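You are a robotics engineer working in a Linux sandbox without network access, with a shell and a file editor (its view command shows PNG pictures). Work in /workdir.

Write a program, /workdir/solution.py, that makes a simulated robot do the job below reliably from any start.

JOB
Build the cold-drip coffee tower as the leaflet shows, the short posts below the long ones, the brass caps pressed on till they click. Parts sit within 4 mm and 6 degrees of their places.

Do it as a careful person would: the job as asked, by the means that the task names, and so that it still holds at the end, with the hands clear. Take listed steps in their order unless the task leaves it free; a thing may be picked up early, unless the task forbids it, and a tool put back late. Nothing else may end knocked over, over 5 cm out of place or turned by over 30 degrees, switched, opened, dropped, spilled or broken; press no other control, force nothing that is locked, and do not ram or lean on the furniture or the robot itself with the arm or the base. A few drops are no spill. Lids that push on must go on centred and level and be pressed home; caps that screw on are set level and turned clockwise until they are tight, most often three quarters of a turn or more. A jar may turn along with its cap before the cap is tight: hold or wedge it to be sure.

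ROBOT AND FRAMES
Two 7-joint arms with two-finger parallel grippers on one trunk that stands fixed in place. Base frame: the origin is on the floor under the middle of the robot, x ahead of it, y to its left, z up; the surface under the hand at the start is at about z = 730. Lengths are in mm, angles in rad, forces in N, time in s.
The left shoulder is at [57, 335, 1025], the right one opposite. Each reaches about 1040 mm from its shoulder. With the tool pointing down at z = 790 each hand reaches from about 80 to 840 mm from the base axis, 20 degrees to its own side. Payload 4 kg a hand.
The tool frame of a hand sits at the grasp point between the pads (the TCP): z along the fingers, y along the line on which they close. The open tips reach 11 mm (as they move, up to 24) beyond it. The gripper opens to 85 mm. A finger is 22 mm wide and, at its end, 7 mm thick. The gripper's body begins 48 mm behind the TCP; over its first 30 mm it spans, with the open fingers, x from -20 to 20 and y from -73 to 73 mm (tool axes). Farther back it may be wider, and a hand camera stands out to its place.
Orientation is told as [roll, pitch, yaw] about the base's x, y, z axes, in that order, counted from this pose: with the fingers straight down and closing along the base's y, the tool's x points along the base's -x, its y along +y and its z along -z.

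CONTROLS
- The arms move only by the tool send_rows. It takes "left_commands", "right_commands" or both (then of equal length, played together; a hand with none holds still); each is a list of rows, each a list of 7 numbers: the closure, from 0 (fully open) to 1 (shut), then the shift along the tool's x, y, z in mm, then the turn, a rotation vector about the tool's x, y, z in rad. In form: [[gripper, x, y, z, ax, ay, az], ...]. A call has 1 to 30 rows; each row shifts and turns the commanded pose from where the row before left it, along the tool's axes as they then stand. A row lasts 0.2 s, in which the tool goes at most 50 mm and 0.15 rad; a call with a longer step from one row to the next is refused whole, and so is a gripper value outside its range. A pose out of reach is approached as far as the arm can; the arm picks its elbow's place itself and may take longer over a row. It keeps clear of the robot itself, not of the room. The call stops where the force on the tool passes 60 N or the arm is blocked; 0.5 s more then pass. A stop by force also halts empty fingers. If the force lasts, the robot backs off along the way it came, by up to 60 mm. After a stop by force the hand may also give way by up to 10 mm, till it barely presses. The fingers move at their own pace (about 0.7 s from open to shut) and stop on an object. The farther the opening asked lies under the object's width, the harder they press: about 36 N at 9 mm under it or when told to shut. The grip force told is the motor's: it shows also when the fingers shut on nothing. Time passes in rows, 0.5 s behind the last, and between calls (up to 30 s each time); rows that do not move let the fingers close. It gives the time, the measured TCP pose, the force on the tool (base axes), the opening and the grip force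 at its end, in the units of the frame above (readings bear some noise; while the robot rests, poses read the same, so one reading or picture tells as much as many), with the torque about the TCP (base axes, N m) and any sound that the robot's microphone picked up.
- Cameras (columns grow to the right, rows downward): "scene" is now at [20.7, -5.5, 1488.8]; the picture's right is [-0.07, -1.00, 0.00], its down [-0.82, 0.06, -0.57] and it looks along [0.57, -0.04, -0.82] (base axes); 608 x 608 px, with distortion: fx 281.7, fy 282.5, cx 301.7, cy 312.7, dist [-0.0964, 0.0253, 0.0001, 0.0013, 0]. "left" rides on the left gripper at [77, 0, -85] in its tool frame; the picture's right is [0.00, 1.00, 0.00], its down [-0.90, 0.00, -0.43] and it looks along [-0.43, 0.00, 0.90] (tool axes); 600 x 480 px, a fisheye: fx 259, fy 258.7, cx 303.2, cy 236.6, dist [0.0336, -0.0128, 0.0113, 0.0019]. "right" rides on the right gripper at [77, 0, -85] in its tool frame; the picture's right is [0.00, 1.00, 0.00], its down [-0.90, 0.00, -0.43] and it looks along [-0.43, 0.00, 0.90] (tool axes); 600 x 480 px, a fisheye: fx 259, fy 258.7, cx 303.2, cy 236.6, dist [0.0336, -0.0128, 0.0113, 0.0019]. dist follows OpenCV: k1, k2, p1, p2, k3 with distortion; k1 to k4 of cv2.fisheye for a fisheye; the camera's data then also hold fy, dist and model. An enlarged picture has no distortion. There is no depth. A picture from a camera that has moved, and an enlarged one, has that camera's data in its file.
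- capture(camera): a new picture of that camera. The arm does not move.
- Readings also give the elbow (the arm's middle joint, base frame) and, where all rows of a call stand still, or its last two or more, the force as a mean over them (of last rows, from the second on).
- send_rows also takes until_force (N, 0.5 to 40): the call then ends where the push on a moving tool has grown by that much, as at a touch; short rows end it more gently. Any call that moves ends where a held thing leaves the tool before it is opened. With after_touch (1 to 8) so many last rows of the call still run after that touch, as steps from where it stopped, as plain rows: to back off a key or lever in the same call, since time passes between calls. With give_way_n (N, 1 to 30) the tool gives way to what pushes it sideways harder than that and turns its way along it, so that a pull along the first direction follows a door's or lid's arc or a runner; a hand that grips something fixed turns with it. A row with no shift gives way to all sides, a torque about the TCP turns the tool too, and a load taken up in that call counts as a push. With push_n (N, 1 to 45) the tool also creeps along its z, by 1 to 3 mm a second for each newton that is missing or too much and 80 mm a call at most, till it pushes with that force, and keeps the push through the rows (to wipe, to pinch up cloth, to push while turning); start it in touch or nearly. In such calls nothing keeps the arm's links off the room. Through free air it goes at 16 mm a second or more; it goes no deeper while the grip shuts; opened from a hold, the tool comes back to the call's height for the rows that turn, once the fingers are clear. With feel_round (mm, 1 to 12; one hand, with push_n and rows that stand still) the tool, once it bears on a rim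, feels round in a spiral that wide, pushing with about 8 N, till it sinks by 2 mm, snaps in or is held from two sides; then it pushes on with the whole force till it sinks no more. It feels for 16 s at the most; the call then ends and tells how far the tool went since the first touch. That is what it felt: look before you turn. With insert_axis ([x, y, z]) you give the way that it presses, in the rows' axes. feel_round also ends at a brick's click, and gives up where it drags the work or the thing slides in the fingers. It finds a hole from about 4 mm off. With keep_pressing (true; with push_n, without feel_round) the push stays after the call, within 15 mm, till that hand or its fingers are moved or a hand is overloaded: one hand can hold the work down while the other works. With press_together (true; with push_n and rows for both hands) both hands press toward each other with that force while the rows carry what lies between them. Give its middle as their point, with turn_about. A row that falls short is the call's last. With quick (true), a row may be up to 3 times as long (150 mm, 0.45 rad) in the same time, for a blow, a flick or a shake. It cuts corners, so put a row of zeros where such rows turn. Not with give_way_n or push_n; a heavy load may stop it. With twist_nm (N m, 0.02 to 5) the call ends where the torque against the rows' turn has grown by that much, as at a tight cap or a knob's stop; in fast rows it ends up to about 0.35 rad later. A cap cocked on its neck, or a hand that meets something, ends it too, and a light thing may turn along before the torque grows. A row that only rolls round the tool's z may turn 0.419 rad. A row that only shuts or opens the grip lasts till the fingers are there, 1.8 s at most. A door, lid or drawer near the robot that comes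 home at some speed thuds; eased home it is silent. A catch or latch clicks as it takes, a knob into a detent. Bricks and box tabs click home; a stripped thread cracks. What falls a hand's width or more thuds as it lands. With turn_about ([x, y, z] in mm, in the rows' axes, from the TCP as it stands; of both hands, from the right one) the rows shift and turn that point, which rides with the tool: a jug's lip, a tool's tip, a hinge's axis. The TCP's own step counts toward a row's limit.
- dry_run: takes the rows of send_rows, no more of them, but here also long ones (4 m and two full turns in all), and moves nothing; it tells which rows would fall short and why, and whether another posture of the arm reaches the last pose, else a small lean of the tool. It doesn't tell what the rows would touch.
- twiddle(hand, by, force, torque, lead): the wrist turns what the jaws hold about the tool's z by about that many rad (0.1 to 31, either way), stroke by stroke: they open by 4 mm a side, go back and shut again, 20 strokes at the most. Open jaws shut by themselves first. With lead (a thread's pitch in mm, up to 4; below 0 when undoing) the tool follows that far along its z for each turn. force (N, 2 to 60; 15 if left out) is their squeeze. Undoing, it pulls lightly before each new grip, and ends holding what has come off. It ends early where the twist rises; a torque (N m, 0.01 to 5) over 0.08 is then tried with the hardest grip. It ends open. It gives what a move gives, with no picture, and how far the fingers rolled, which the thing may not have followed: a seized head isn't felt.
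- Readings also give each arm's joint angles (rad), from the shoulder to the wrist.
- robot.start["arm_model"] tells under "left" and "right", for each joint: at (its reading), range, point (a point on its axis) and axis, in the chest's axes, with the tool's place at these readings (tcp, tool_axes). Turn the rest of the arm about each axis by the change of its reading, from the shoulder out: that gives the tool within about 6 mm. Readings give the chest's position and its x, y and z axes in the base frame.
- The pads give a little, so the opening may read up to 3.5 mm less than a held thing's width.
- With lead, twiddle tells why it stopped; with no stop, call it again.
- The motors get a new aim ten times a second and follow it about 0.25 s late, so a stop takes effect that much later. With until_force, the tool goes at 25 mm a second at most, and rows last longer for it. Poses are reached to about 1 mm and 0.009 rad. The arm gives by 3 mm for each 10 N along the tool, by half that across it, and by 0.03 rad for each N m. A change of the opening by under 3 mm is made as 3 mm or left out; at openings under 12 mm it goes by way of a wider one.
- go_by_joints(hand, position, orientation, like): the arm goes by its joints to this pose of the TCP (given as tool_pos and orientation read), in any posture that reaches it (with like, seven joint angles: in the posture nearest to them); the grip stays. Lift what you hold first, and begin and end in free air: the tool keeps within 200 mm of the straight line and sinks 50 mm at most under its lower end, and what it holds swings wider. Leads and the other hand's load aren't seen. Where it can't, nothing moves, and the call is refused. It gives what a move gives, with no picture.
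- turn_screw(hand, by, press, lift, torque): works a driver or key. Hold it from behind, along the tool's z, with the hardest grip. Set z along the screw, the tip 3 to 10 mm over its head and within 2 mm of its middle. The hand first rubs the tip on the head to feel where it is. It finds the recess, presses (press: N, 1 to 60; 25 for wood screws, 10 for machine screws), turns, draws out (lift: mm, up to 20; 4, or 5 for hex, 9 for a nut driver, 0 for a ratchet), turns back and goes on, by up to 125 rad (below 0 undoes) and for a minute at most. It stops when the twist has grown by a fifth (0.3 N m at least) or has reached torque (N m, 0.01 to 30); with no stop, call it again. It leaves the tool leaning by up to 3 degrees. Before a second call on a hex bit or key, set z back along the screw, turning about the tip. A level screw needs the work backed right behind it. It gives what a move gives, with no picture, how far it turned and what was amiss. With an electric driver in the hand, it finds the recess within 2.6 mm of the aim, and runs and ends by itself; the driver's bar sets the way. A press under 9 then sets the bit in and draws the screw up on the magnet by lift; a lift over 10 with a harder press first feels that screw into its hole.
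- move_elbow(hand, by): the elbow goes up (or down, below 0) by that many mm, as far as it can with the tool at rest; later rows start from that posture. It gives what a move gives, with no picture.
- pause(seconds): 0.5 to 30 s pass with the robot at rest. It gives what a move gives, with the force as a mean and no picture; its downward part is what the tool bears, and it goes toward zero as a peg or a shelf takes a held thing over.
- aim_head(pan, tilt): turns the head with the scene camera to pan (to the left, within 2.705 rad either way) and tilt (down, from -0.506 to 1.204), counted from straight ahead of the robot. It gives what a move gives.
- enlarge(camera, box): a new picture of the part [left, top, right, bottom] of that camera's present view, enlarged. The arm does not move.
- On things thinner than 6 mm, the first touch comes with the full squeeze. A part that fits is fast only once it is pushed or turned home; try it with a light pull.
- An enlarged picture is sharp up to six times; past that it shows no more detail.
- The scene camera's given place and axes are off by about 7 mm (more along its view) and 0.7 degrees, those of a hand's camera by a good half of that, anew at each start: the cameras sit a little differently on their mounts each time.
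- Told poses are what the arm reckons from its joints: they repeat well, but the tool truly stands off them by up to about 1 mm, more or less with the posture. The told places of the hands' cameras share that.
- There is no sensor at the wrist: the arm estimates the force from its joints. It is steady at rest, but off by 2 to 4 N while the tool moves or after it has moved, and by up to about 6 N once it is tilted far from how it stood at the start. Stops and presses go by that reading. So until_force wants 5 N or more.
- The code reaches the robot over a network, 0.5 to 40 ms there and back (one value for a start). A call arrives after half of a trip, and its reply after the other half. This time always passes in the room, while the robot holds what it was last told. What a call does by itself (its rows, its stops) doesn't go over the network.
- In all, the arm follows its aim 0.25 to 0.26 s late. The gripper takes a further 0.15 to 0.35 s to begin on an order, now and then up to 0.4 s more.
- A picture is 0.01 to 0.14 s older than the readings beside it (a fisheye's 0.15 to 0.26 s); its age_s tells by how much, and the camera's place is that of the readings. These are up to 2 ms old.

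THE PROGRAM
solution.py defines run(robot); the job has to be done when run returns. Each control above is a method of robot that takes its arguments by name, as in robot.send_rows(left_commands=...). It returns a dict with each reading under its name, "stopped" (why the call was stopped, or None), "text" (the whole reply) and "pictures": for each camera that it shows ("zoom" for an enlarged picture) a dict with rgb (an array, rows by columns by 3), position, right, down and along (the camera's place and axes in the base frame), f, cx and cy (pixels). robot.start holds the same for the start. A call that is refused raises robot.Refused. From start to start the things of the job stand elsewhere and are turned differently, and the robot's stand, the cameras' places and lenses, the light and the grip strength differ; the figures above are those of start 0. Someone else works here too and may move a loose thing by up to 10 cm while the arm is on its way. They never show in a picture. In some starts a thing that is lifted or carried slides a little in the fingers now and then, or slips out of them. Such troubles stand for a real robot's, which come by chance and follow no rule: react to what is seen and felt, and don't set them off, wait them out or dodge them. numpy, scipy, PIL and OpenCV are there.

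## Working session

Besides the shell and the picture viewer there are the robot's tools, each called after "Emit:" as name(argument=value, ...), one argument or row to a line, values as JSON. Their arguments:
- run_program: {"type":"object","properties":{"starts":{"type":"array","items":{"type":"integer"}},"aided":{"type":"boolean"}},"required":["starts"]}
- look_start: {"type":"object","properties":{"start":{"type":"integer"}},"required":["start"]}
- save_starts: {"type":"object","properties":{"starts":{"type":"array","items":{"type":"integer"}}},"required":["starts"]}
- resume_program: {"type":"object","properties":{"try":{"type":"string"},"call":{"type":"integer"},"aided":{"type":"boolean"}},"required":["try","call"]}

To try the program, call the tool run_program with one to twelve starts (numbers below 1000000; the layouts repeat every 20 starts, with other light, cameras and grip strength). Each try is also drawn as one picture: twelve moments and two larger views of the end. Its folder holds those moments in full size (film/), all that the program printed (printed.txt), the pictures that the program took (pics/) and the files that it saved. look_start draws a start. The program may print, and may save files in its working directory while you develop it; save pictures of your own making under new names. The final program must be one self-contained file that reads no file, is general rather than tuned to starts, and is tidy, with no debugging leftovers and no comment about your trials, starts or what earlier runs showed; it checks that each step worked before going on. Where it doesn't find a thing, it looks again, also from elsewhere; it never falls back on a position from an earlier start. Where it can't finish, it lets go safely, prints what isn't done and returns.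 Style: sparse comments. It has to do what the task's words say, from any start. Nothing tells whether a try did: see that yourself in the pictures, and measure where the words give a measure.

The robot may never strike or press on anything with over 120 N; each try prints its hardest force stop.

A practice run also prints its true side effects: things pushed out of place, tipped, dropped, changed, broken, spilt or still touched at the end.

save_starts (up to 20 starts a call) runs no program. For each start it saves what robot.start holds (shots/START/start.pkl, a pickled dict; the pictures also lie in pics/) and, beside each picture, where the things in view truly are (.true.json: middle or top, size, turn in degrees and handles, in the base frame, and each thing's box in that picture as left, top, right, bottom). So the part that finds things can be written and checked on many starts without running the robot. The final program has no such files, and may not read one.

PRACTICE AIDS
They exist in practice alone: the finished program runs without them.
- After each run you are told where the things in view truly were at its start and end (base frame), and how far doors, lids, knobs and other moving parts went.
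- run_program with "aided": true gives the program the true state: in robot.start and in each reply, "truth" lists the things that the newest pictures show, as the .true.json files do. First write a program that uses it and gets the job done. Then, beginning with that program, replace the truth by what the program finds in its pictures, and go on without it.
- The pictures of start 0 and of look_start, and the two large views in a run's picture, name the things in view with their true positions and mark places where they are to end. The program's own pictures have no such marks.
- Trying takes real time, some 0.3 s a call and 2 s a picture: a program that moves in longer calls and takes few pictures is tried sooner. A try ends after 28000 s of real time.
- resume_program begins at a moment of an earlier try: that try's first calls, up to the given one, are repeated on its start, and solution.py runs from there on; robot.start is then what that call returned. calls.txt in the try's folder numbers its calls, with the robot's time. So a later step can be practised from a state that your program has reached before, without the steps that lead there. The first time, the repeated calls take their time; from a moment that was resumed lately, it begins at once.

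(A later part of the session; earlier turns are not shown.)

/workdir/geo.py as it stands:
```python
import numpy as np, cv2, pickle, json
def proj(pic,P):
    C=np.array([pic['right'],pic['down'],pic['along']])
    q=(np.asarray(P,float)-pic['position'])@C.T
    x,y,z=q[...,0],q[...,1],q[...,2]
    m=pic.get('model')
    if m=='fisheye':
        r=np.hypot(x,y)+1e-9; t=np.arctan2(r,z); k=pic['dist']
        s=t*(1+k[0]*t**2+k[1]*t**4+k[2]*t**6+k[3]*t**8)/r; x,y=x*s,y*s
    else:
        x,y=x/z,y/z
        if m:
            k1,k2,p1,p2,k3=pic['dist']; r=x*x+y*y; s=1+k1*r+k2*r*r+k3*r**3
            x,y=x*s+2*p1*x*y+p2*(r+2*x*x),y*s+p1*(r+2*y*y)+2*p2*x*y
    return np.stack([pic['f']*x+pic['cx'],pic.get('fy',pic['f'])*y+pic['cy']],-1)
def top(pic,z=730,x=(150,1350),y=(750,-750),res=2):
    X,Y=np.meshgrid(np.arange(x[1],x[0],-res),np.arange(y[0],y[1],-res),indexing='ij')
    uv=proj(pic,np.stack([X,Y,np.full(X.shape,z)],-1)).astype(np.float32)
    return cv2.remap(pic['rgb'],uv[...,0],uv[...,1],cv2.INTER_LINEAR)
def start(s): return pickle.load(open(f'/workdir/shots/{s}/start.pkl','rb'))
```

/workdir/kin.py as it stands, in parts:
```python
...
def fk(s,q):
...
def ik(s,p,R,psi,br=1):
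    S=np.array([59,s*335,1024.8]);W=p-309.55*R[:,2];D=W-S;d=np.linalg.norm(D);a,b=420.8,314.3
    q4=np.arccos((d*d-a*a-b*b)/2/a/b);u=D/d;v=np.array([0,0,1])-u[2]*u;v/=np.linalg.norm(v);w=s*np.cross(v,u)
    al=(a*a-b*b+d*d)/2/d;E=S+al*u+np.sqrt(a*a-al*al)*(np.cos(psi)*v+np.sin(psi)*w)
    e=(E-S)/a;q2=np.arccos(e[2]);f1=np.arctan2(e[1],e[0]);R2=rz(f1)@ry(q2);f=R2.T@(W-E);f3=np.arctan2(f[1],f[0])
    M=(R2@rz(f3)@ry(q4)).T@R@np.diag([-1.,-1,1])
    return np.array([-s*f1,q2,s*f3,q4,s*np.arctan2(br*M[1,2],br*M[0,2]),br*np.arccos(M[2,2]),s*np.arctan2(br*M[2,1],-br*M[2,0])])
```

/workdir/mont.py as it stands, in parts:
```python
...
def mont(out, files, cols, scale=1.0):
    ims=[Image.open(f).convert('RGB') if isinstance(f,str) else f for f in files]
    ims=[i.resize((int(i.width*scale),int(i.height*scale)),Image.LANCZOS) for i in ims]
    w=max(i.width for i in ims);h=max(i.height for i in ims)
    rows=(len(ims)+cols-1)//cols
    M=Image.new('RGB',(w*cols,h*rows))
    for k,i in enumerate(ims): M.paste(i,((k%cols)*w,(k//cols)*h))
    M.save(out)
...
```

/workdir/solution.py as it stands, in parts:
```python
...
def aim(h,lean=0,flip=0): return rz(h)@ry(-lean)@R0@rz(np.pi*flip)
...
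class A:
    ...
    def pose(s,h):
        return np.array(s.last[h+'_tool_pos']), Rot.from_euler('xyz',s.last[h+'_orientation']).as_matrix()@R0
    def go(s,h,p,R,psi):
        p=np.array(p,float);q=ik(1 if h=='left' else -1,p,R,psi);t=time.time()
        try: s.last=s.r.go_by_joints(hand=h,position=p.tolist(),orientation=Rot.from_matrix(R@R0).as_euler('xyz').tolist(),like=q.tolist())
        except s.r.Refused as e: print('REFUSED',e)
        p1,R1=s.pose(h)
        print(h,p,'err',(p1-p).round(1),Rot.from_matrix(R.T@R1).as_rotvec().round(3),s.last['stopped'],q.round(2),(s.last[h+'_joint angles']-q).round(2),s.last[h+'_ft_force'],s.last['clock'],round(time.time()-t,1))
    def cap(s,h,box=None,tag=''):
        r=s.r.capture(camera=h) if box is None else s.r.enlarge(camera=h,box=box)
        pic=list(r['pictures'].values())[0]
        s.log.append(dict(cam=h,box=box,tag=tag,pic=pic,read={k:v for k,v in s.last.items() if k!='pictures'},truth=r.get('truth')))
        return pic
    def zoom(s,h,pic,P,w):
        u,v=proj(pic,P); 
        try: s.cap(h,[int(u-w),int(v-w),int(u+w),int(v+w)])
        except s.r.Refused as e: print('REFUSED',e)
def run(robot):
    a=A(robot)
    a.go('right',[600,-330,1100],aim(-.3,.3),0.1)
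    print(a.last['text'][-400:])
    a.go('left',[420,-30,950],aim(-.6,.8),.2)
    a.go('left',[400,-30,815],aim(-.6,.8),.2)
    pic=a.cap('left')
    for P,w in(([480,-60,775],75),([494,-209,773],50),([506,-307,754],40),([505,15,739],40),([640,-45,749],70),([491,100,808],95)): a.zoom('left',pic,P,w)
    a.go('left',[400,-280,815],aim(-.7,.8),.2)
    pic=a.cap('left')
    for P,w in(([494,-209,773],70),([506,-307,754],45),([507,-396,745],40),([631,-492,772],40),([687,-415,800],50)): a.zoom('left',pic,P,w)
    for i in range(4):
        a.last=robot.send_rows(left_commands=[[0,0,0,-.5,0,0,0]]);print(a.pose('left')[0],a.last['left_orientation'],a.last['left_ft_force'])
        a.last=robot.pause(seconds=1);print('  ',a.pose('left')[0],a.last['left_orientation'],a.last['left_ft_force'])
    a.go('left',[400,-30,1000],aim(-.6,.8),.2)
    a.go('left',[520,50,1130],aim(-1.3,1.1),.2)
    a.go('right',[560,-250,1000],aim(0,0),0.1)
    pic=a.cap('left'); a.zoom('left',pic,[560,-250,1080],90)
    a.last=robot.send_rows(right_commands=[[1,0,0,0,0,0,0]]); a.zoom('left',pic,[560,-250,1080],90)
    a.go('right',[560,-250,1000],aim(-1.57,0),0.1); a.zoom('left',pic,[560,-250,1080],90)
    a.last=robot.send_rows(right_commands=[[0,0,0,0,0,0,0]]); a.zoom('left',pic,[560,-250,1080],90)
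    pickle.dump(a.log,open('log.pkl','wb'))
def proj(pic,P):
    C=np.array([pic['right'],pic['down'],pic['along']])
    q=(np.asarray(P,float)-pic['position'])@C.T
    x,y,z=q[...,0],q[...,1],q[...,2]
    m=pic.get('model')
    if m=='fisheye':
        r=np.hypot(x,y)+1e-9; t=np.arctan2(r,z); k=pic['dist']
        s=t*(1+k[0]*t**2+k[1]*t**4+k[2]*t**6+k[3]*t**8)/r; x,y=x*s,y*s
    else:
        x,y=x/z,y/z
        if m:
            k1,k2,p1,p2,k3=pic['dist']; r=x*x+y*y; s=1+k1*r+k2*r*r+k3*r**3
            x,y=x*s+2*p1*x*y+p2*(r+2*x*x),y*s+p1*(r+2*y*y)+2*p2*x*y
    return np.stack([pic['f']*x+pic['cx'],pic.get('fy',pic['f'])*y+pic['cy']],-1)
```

View /workdir/my/a.png

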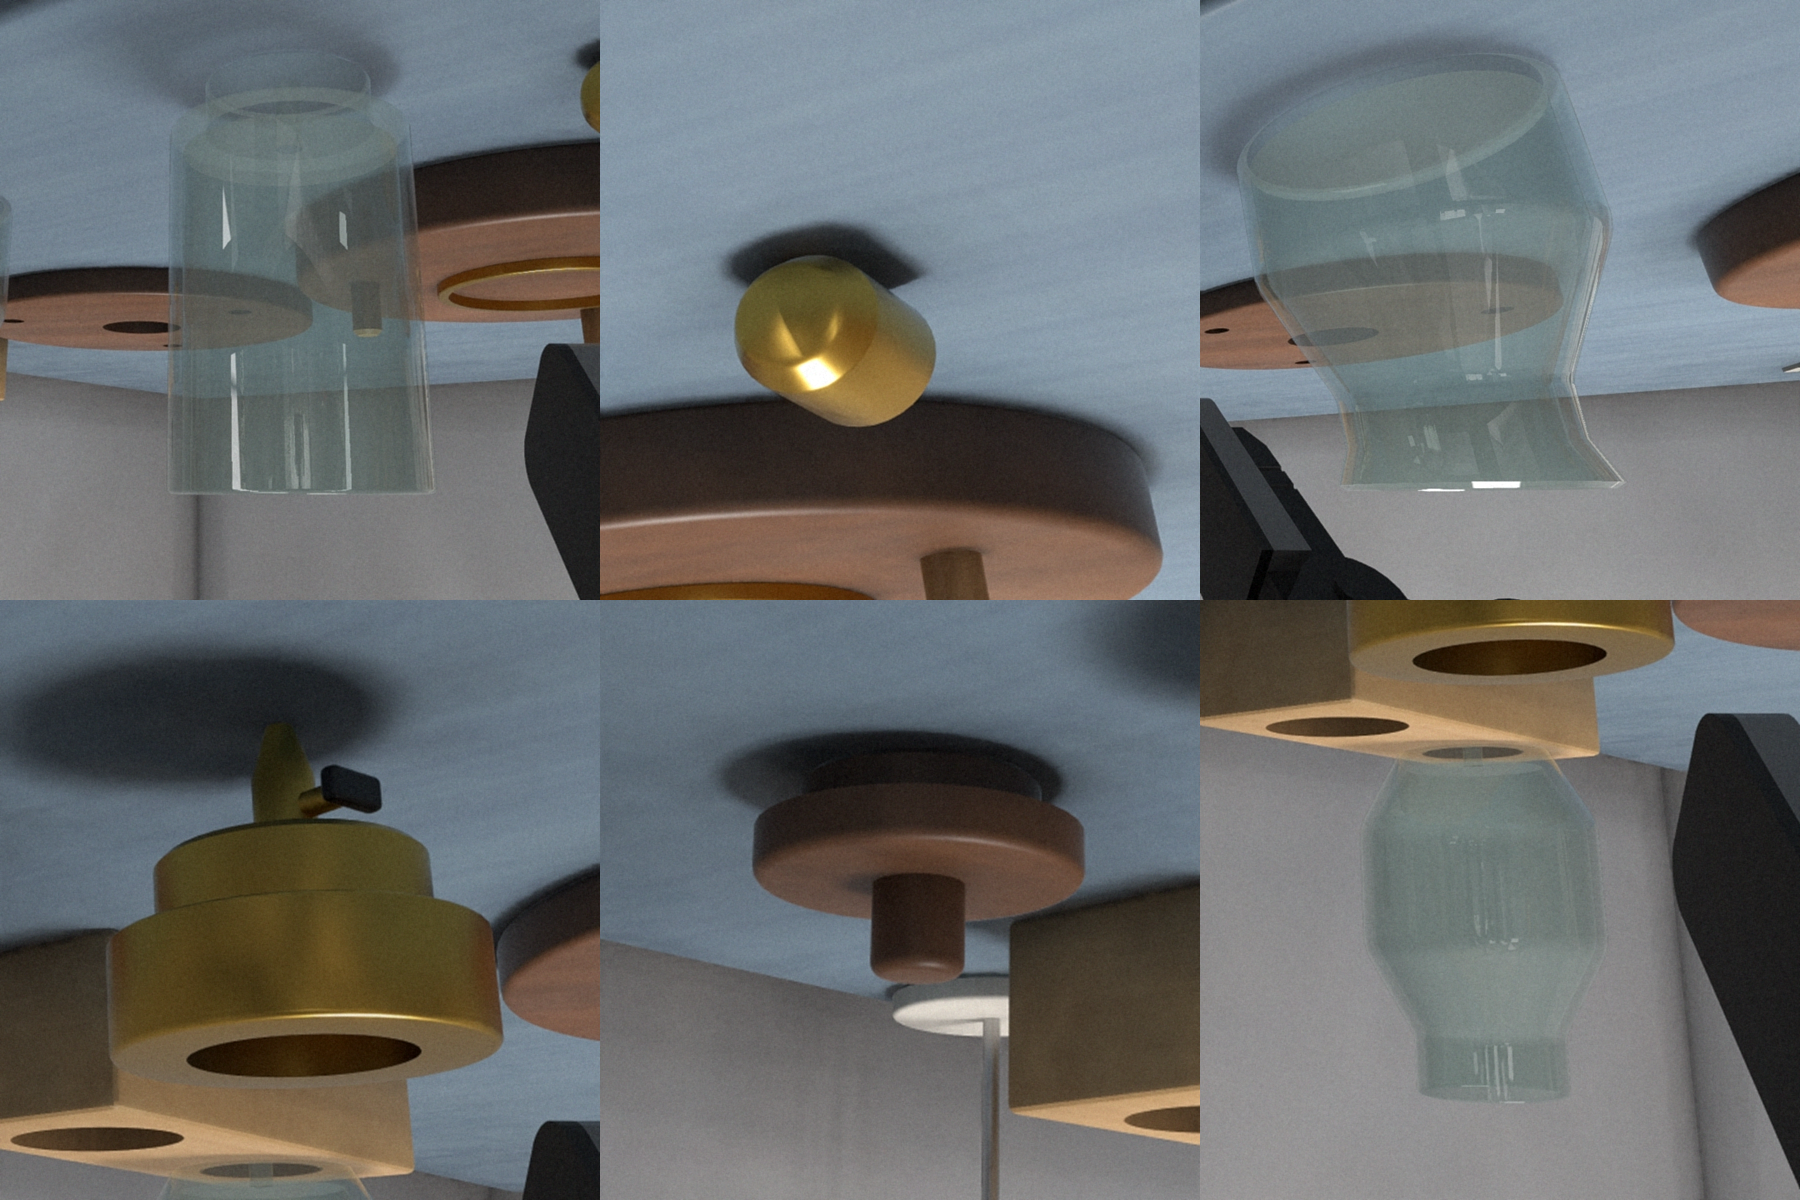

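View /workdir/my/b.png

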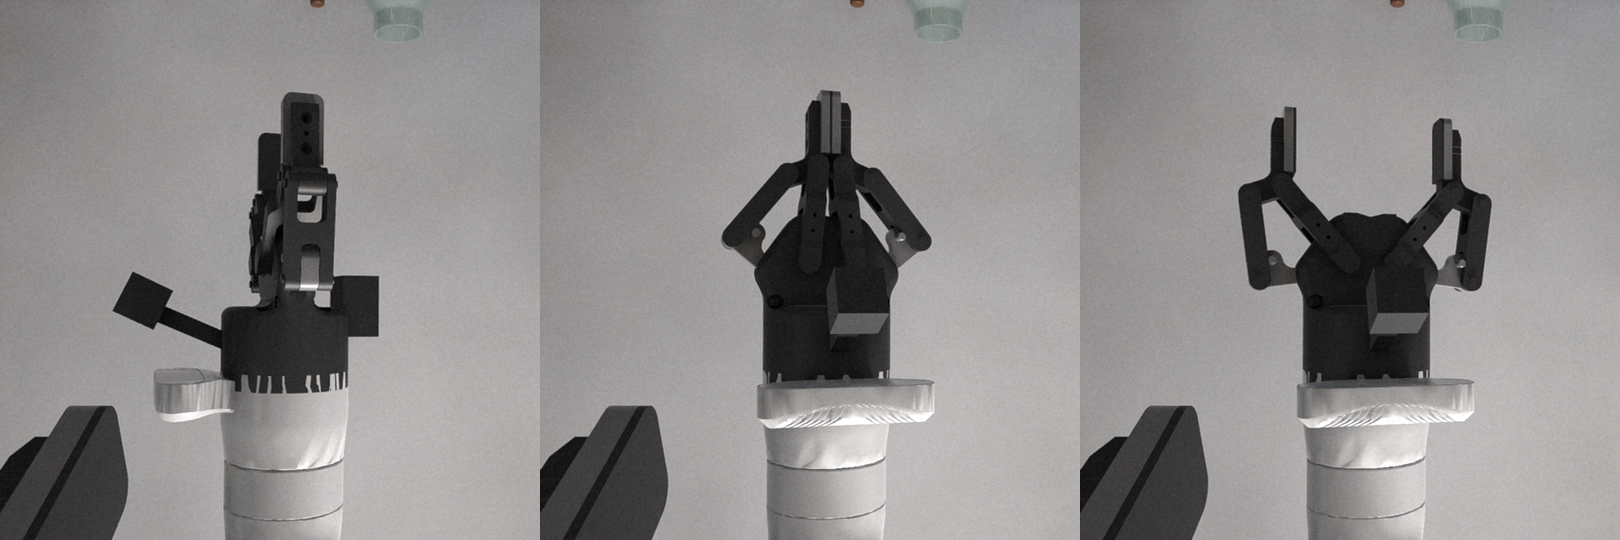

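```bash
cd /workdir
cat > cal0.py <<'EOF'
from geo import *
from scipy.optimize import least_squares
from scipy.spatial.transform import Rotation as Rot
log=pickle.load(open('runs/003_start0/log.pkl','rb'))
pics=[l['pic'] for l in log[:16] if l['box']]
def fixed(pic,f):
    C=np.array([pic['right'],pic['down'],pic['along']]).T
    C2=C@Rot.from_rotvec(f[3:6]/1000).as_matrix()
    return dict(pic,position=pic['position']+C@f[:3],right=C2[:,0],down=C2[:,1],along=C2[:,2],f=pic['f']*(1+f[6]/1000))
def circ(c,r,n): a=np.arange(n)*2*np.pi/n; return np.array(c)+r*np.c_[np.cos(a),np.sin(a),0*a]
def model(m):
    x,y,yaw,Rb,zb,ro,zr,ri,pr,pz,r0=m
    return [circ([x,y,zb],Rb,90),circ([x,y,zr],ro,60),circ([x,y,zr],ri,60)]+[circ([x+pr*np.cos(yaw+k*2.0944),y+pr*np.sin(yaw+k*2.0944),pz],r0,16) for k in range(3)]
if __name__=='__main__':
    # blob start
    obs=[]
    for pic in pics:
        im=cv2.GaussianBlur(pic['rgb'].astype(np.float32),(0,0),1)
        g=(im[...,1]-im[...,2]); n,lab,st,ce=cv2.connectedComponentsWithStats((g>28).astype(np.uint8))
        c=proj(pic,[640,-45,755]); k=min([i for i in range(1,n) if st[i,2]>70],key=lambda i:np.linalg.norm(st[i,:2]+st[i,2:4]/2-c))
        obs.append(st[k,:4])
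    def r0(f):
        return np.concatenate([np.r_[(u:=proj(fixed(p,np.r_[f,0]),circ([640,-45,755],39,60))).min(0)-o[:2],u.max(0)-o[:2]-o[2:]+1] for p,o in zip(pics,obs)]+[f/10])
    s=least_squares(r0,np.zeros(6),loss='soft_l1');print(s.x.round(2),s.fun.round(1))
    X=np.r_[s.x,0,640,-45,0,88,750,38.8,755,35.5,66,768,3.7]
    for L in(4,3,3,2,2,2):
        O=[]
        for pic in pics:
            im=cv2.GaussianBlur(pic['rgb'].astype(np.float32),(0,0),.6)
            us=[proj(fixed(pic,X),c) for c in model(X[7:])]
            t=np.vstack([np.roll(u,-1,0)-np.roll(u,1,0) for u in us]);u=np.vstack(us);n=t[:,::-1]*[1,-1];n/=np.linalg.norm(n,axis=1)[:,None]
            k=np.arange(-L,L+.01,.1)
            sm=lambda o:cv2.remap(im,*(u[:,None]+n[:,None]*(k+o)[None,:,None]).astype(np.float32).transpose(2,0,1),cv2.INTER_CUBIC)
            G=np.linalg.norm(sm(.5)-sm(-.5),axis=2);j=(G*np.exp(-k**2/2/(1.5*L)**2)).argmax(1)
            O.append((u+n*k[j][:,None],n))
        def res(X): return np.concatenate([((proj(fixed(p,X),np.vstack(model(X[7:])))-u)*n).sum(1) for p,(u,n) in zip(pics,O)]+[X[6:7]*10])
        s=least_squares(res,X,loss='cauchy',f_scale=.5);X=s.x;print(X.round(2).tolist(),np.median(abs(s.fun)))
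    for p,(u,n) in zip(pics,O):
        s=least_squares(lambda d:((proj(fixed(p,X),np.vstack(model(X[7:]))+d)-u)*n).sum(1),np.zeros(3),loss='cauchy',f_scale=.3);print(s.x.round(2),np.median(abs(s.fun)))
    np.save('my/fix0.npy',X[:7])
EOF
python3 cal0.py
```

```text
[  5.47   3.72 -10.     7.24 -25.48   0.41] [  0.3  -0.7  -0.8  -1.4   1.7  -1.1   0.6  -1.4   1.3   0.4   1.8   0.8
  -0.6   0.3   1.1   2.6 -25.9  -0.8   0.3  -2.3  -7.   -0.1  -1.    0.1
  -0.9   2.9  -1.5   2.8   0.7   0.2   0.2   0.1   0.5   0.4  -1.    0.7
  -2.5   0. ]
[1.98, 1.97, -18.48, -0.14, -16.67, 29.82, -0.01, 640.46, -45.03, -0.03, 92.59, 746.14, 40.09, 751.75, 36.58, 68.08, 764.83, 4.8] 0.6629563387440353
[0.05, 0.78, -22.29, -5.0, -10.46, 34.08, -0.01, 640.53, -45.02, -0.04, 94.08, 745.25, 40.73, 751.02, 37.15, 68.61, 764.78, 5.3] 0.5242423344424542
[-0.39, 0.55, -23.26, -6.03, -8.97, 34.24, -0.01, 640.55, -45.01, -0.04, 94.41, 745.12, 40.9, 750.88, 37.3, 68.88, 764.63, 5.37] 0.49490889208401767
[-0.46, 0.6, -23.64, -5.99, -8.73, 34.15, -0.01, 640.56, -45.0, -0.04, 94.6, 744.95, 40.97, 750.91, 37.35, 68.97, 764.59, 5.38] 0.45900154016645867
[-0.51, 0.5, -24.13, -6.43, -8.56, 34.19, -0.01, 640.58, -44.99, -0.04, 94.81, 744.78, 41.06, 750.81, 37.43, 69.11, 764.49, 5.4] 0.46521556199524106
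[-0.46, 0.79, -24.89, -5.64, -8.83, 34.67, -0.01, 640.59, -45.0, -0.04, 95.13, 744.54, 41.19, 750.74, 37.54, 69.33, 764.47, 5.41] 0.44586126480328675
[-0.15  0.02  0.63] 0.13178471262511043
[ 0.01 -0.03  1.53] 0.13787705767422265
[ 0.44 -0.34  0.83] 0.19221413030225687
[-0.4  -0.11 -2.05] 0.20051366045515748
[-0.07  0.15 -0.8 ] 0.11126646641357558
[-0.16 -0.22 -0.71] 0.13670137981723626
[ 0.52  0.55 -2.74] 0.8594513315260508
[-0.34 -0.08  1.32] 0.9727912725192023
```

```bash
cd /workdir; python3 - <<'EOF'
import re
s=open('cal0.py').read()
s=s.replace("X=np.r_[s.x,0,640,-45,0,88,750,38.8,755,35.5,66,768,3.7]","X=np.r_[0,0,-3,0,0,0,0,640,-45,0,88,750,38,755,35,65,768,4.8]").replace("for L in(4,3,3,2,2,2)","for L in(12,12,8,6,4,3,3,2,2,2)")
s=s.replace("+[X[6:7]*10])","+[X[6:7]*10])")
s=s.replace("s=least_squares(res,X,loss='cauchy',f_scale=.5);X=s.x;","fr=[0,1,2,3,4,5,7,8,9]+([11,12,13,14,15,17] if L<5 else []);E=np.eye(18)[fr];s=least_squares(lambda d:res(X+d@E),np.zeros(len(fr)),loss='cauchy',f_scale=L/4,x_scale='jac');X=X+s.x@E;")
s+='''    from mont import mont
    from PIL import Image
    ims=[]
    for p in pics[::2]+pics[-1:]+pics[3:4]:
        c=proj(p,[640,-45,755]).astype(int);im=cv2.resize(p['rgb'],None,fx=2,fy=2,interpolation=cv2.INTER_CUBIC)
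        for u in proj(fixed(p,X),np.vstack(model(X[7:]))): cv2.circle(im,tuple((u*2+1).astype(int)),1,(0,255,0),-1)
        ims.append(Image.fromarray(im).crop((c[0]*2-270,c[1]*2-270,c[0]*2+270,c[1]*2+270)))
    mont('my/a.png',ims[3:],3)
'''
open('cal0.py','w').write(s)
EOF
python3 cal0.py
```

```text
[  5.47   3.72 -10.     7.24 -25.48   0.41] [  0.3  -0.7  -0.8  -1.4   1.7  -1.1   0.6  -1.4   1.3   0.4   1.8   0.8
  -0.6   0.3   1.1   2.6 -25.9  -0.8   0.3  -2.3  -7.   -0.1  -1.    0.1
  -0.9   2.9  -1.5   2.8   0.7   0.2   0.2   0.1   0.5   0.4  -1.    0.7
  -2.5   0. ]
[5.11, 5.5, -8.84, 11.11, -24.11, 8.53, 0.0, 640.07, -44.67, -0.02, 88.0, 750.0, 38.0, 755.0, 35.0, 65.0, 768.0, 4.8] 1.6918382862882495
[5.0, 5.59, -8.96, 11.55, -24.21, 9.63, 0.0, 640.07, -44.73, -0.02, 88.0, 750.0, 38.0, 755.0, 35.0, 65.0, 768.0, 4.8] 1.598765317865372
[4.88, 5.54, -8.88, 11.97, -24.23, 11.54, 0.0, 640.15, -44.79, -0.02, 88.0, 750.0, 38.0, 755.0, 35.0, 65.0, 768.0, 4.8] 1.4353059034981637
[4.77, 5.3, -8.88, 11.49, -24.17, 12.59, 0.0, 640.18, -44.82, -0.02, 88.0, 750.0, 38.0, 755.0, 35.0, 65.0, 768.0, 4.8] 1.2732120233182984
[3.54, 4.6, -6.35, 12.6, -19.5, 10.59, 0.0, 640.07, -44.97, -0.02, 88.0, 747.43, 37.7, 751.93, 34.94, 63.73, 768.0, 4.83] 0.9927379524083081
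[3.45, 4.18, -6.41, 11.46, -19.31, 11.03, 0.0, 640.01, -44.99, -0.02, 88.0, 747.49, 37.94, 751.84, 34.91, 63.69, 768.0, 4.88] 0.8816488014319651
[3.76, 4.29, -6.35, 11.98, -20.86, 13.27, 0.0, 640.03, -45.01, -0.02, 88.0, 747.51, 37.99, 752.2, 34.85, 63.67, 768.0, 4.9] 0.8504709331207314
[5.03, 5.37, -5.95, 15.94, -26.4, 14.68, 0.0, 640.22, -45.03, -0.02, 88.0, 746.91, 37.95, 753.96, 34.58, 63.61, 768.0, 4.92] 0.7115693594702649
[5.4, 5.79, -5.68, 17.42, -28.02, 16.41, 0.0, 640.31, -45.01, -0.02, 88.0, 746.81, 37.94, 754.52, 34.52, 63.62, 768.0, 4.94] 0.7195990427134102
[5.62, 5.86, -5.8, 17.55, -29.12, 18.91, 0.0, 640.31, -45.0, -0.03, 88.0, 746.92, 37.96, 754.69, 34.54, 63.66, 768.0, 4.93] 0.7088025436086703
[0.02 0.15 0.26] 0.2682691009863242
[0.2  0.13 1.48] 0.3319882890400938
[ 0.37 -0.2   0.81] 0.3371285037300368
[-0.43 -0.22 -1.99] 0.27629481081540447
[-0.33  0.71 -0.7 ] 0.28244231269982245
[-0.55 -0.06 -0.87] 0.28115934611298005
[-0.4   0.34 -1.79] 0.8912555277393421
[-0.23 -0.48  0.3 ] 0.5048178100740989
```

View /workdir/my/a.png

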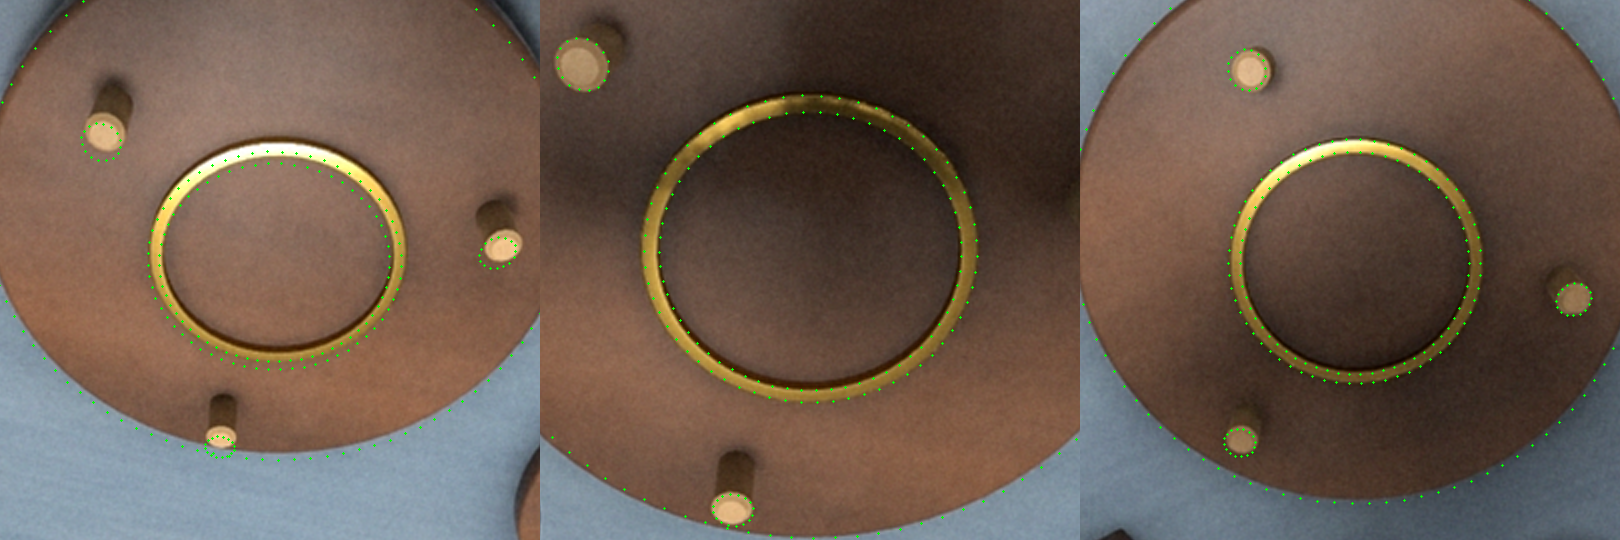

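```bash
cd /workdir; python3 - <<'EOF'
s=open('solution.py').read()
i=s.index('def run(robot)');j=s.index('def proj')
s=s[:i]+s[j:]+'''
def run(robot):
    a=A(robot);B=np.array([640,-45,755.])
    for h,sg in(('left',1),('right',-1)): a.go(h,[600,sg*335,1300],aim(0,1,1),0)
    for h,sg in(('left',1),('right',-1)):
        for k,(hd,ln,fl,d) in enumerate([(-.4,.7,1,120),(-.4,.4,1,80),(-.4,.2,.5,100),(-.4,.2,-.5,100),(-1.2,.7,1,120),(.3,.8,1,120),(-1.0,.3,0,120)]):
            R=aim(sg*hd,ln,fl)
            a.go(h,B-R[:,2]*d+[0,0,40],R,0.1)
            for w in ((0,.5,.5,1) if k in(1,4) else (2,)):
                if w: a.last=robot.pause(seconds=w)
                pic=a.cap(h); a.zoom(h,pic,B,105)
                p,Rr=a.pose(h);C=np.array([pic['right'],pic['down'],pic['along']]).T
                print('     ',w,pic['position'],a.log[-1]['pic']['position'],(Rr.T@(pic['position']-p)).round(1),Rot.from_matrix(Rr.T@C).as_rotvec().round(4))
        a.go(h,[600,sg*335,1300],aim(0,1,1),0)
    pic=a.cap('scene');a.zoom('scene',pic,B,50)
    pickle.dump(a.log,open('log.pkl','wb'))
'''
s=s.replace("print(h,p,'err',(p1-p).round(1),Rot.from_matrix(R.T@R1).as_rotvec().round(3),s.last['stopped'],q.round(2),(s.last[h+'_joint angles']-q).round(2),s.last[h+'_ft_force'],s.last['clock'],round(time.time()-t,1))","print(h,(p1-p).round(1),s.last['stopped'],s.last['clock'])")
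open('solution.py','w').write(s)
EOF
```

```text
(no output)
```

Emit:
run_program(
  starts=[0],
)

```text
start 0: the program ran to its end; ended at 182 s after 94 calls; force stops 0; side effects: none; picture: runs/005_start0/film.png
truly, at the start (base frame, mm): tower base middle [640.0, -45.0, 749.0], turned -90.0 degrees; glass carafe middle [494.0, -209.0, 773.0], turned -103.0 degrees; short post middle [478.0, 220.0, 808.0], turned -84.0 degrees; short post middle [484.0, 160.0, 808.0], turned -84.0 degrees; short post middle [491.0, 100.0, 808.0], turned -84.0 degrees; round shelf middle [705.0, 170.0, 736.0], turned -75.0 degrees; long post middle [537.0, 226.0, 828.0], turned -84.0 degrees; long post middle [544.0, 166.0, 828.0], turned -84.0 degrees; long post middle [551.0, 107.0, 828.0], turned -84.0 degrees; round shelf middle [678.0, -253.0, 736.0], turned -112.0 degrees; glass cylinder middle [480.0, -60.0, 775.0], turned 80.0 degrees; coffee filter middle [631.0, -492.0, 772.0], turned -9.0 degrees; drip valve middle [506.0, -307.0, 754.0], turned -166.0 degrees; water flask middle [687.0, -415.0, 811.0], turned -90.0 degrees; flask stopper middle [507.0, -396.0, 745.0], turned 8.0 degrees; brass cap middle [704.0, 313.0, 739.0], turned 169.0 degrees
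truly, at the end (base frame, mm): tower base middle [640.0, -45.0, 749.0], turned -90.0 degrees; glass carafe middle [494.0, -209.0, 773.0], turned -103.0 degrees; short post middle [478.0, 220.0, 808.0], turned -84.0 degrees; short post middle [484.0, 160.0, 808.0], turned -84.0 degrees; short post middle [491.0, 100.0, 808.0], turned -84.0 degrees; round shelf middle [705.0, 170.0, 736.0], turned -75.0 degrees; long post middle [537.0, 226.0, 828.0], turned -84.0 degrees; long post middle [544.0, 166.0, 828.0], turned -84.0 degrees; long post middle [551.0, 107.0, 828.0], turned -84.0 degrees; round shelf middle [678.0, -253.0, 736.0], turned -112.0 degrees; glass cylinder middle [523.0, -11.0, 764.0], turned 22.0 degrees; coffee filter middle [631.0, -492.0, 772.0], turned -9.0 degrees; drip valve middle [506.0, -307.0, 754.0], turned -166.0 degrees; water flask middle [687.0, -415.0, 811.0], turned -90.0 degrees; flask stopper middle [507.0, -396.0, 745.0], turned 8.0 degrees; brass cap middle [704.0, 313.0, 739.0], turned 169.0 degrees
2] None 43.2
      2 [635.7  40.6 974.7] [635.7  40.6 974.7] [ 77.1  -0.6 -83.8] [-0.3487 -0.3485  1.5437]
left [-0.   0.3  0.4] None 55.4
      2 [ 575.6 -100.5  975.3] [ 575.6 -100.5  975.3] [ 76.4   0.7 -84.1] [-0.3469 -0.3493  1.5433]
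left [-0.4  0.  -0.1] None 61.9
      0 [ 612.4   23.6 1000.2] [ 612.4   23.6 1000.2] [ 75.8   0.1 -84.5] [-0.3487 -0.3478  1.5441]
      0.5 [ 612.5   23.5 1000.2] [ 612.5   23.5 1000.2] [ 75.8   0.2 -84.5] [-0.3479 -0.3489  1.5429]
      0.5 [ 612.5   23.5 1000.2] [ 612.5   23.5 1000.2] [ 75.8   0.1 -84.5] [-0.348  -0.3488  1.5428]
      1 [ 612.5   23.5 1000.2] [ 612.5   23.5 1000.2] [ 75.8   0.1 -84.5] [-0.348  -0.3488  1.5428]
left [-0.2  0.3  0.2] None 77.1
      2 [550.9 -71.4 992. ] [550.9 -71.4 992. ] [ 76.3  -0.9 -84. ] [-0.3507 -0.3477  1.5429]
left [-0.2  0.1 -0. ] None 83.8
      2 [566.9  68.4 966.3] [566.9  68.4 966.3] [ 77.8  -0.2 -83.7] [-0.35   -0.3496  1.5426]
left [0.3 0.1 0.3] None 95.5
right [-0.4 -0.2 -0.5] None 103.7
      2 [ 573.1  -73.4 1000.5] [ 573.1  -73.4 1000.5] [ 77.2   0.1 -84. ] [-0.3489 -0.3474  1.5429]
right [-0.3  0.4 -0.1] None 112.7
      0 [646.6 -41.7 976.1] [646.6 -41.7 976.1] [ 77.5  -0.1 -83.9] [-0.349  -0.348   1.5429]
      0.5 [646.6 -41.9 976.1] [646.6 -41.9 976.1] [ 77.4  -0.1 -83.9] [-0.3489 -0.348   1.5433]
      0.5 [646.6 -41.9 976.1] [646.6 -41.9 976.1] [ 77.5  -0.1 -83.9] [-0.349  -0.348   1.5432]
      1 [646.6 -41.9 976.1] [646.6 -41.9 976.1] [ 77.5  -0.1 -83.9] [-0.3489 -0.348   1.5433]
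right [-0.   0.   0.1] None 121.9
      2 [577.7  12.  975.9] [577.7  12.  975.9] [ 76.9   1.  -83.9] [-0.3492 -0.3498  1.5433]
right [-0.2 -0.3  0.1] None 134.1
      2 [ 636.9 -130.1  975.6] [ 636.9 -130.1  975.6] [ 77.   -1.2 -84. ] [-0.3485 -0.3475  1.5431]
right [ 0.  -0.3 -0.3] None 147.7
      0 [ 614.2 -112.9 1000.4] [ 614.2 -112.9 1000.4] [ 77.4   0.3 -83.7] [-0.3515 -0.3484  1.5434]
      0.5 [ 614.2 -112.9 1000.4] [ 614.2 -112.9 1000.4] [ 77.4   0.3 -83.7] [-0.3515 -0.3485  1.5434]
      0.5 [ 614.2 -112.9 1000.4] [ 614.2 -112.9 1000.4] [ 77.3   0.3 -83.8] [-0.3515 -0.3484  1.5434]
      1 [ 614.2 -112.9 1000.4] [ 614.2 -112.9 1000.4] [ 77.4   0.3 -83.7] [-0.3515 -0.3484  1.5434]
right [ 0.1 -0.5 -0.4] None 163.9
      2 [552.1 -17.7 991.9] [552.1 -17.7 991.9] [ 77.1  -0.8 -83.8] [-0.3494 -0.3472  1.5435]
right [ 0.2  0.4 -0.2] None 171.2
      2 [ 568.3 -156.8  966.9] [ 568.3 -156.8  966.9] [ 76.   -0.3 -84.1] [-0.3472 -0.3495  1.5419]
right [ 0.1 -0.4  0. ] None 182.4
```

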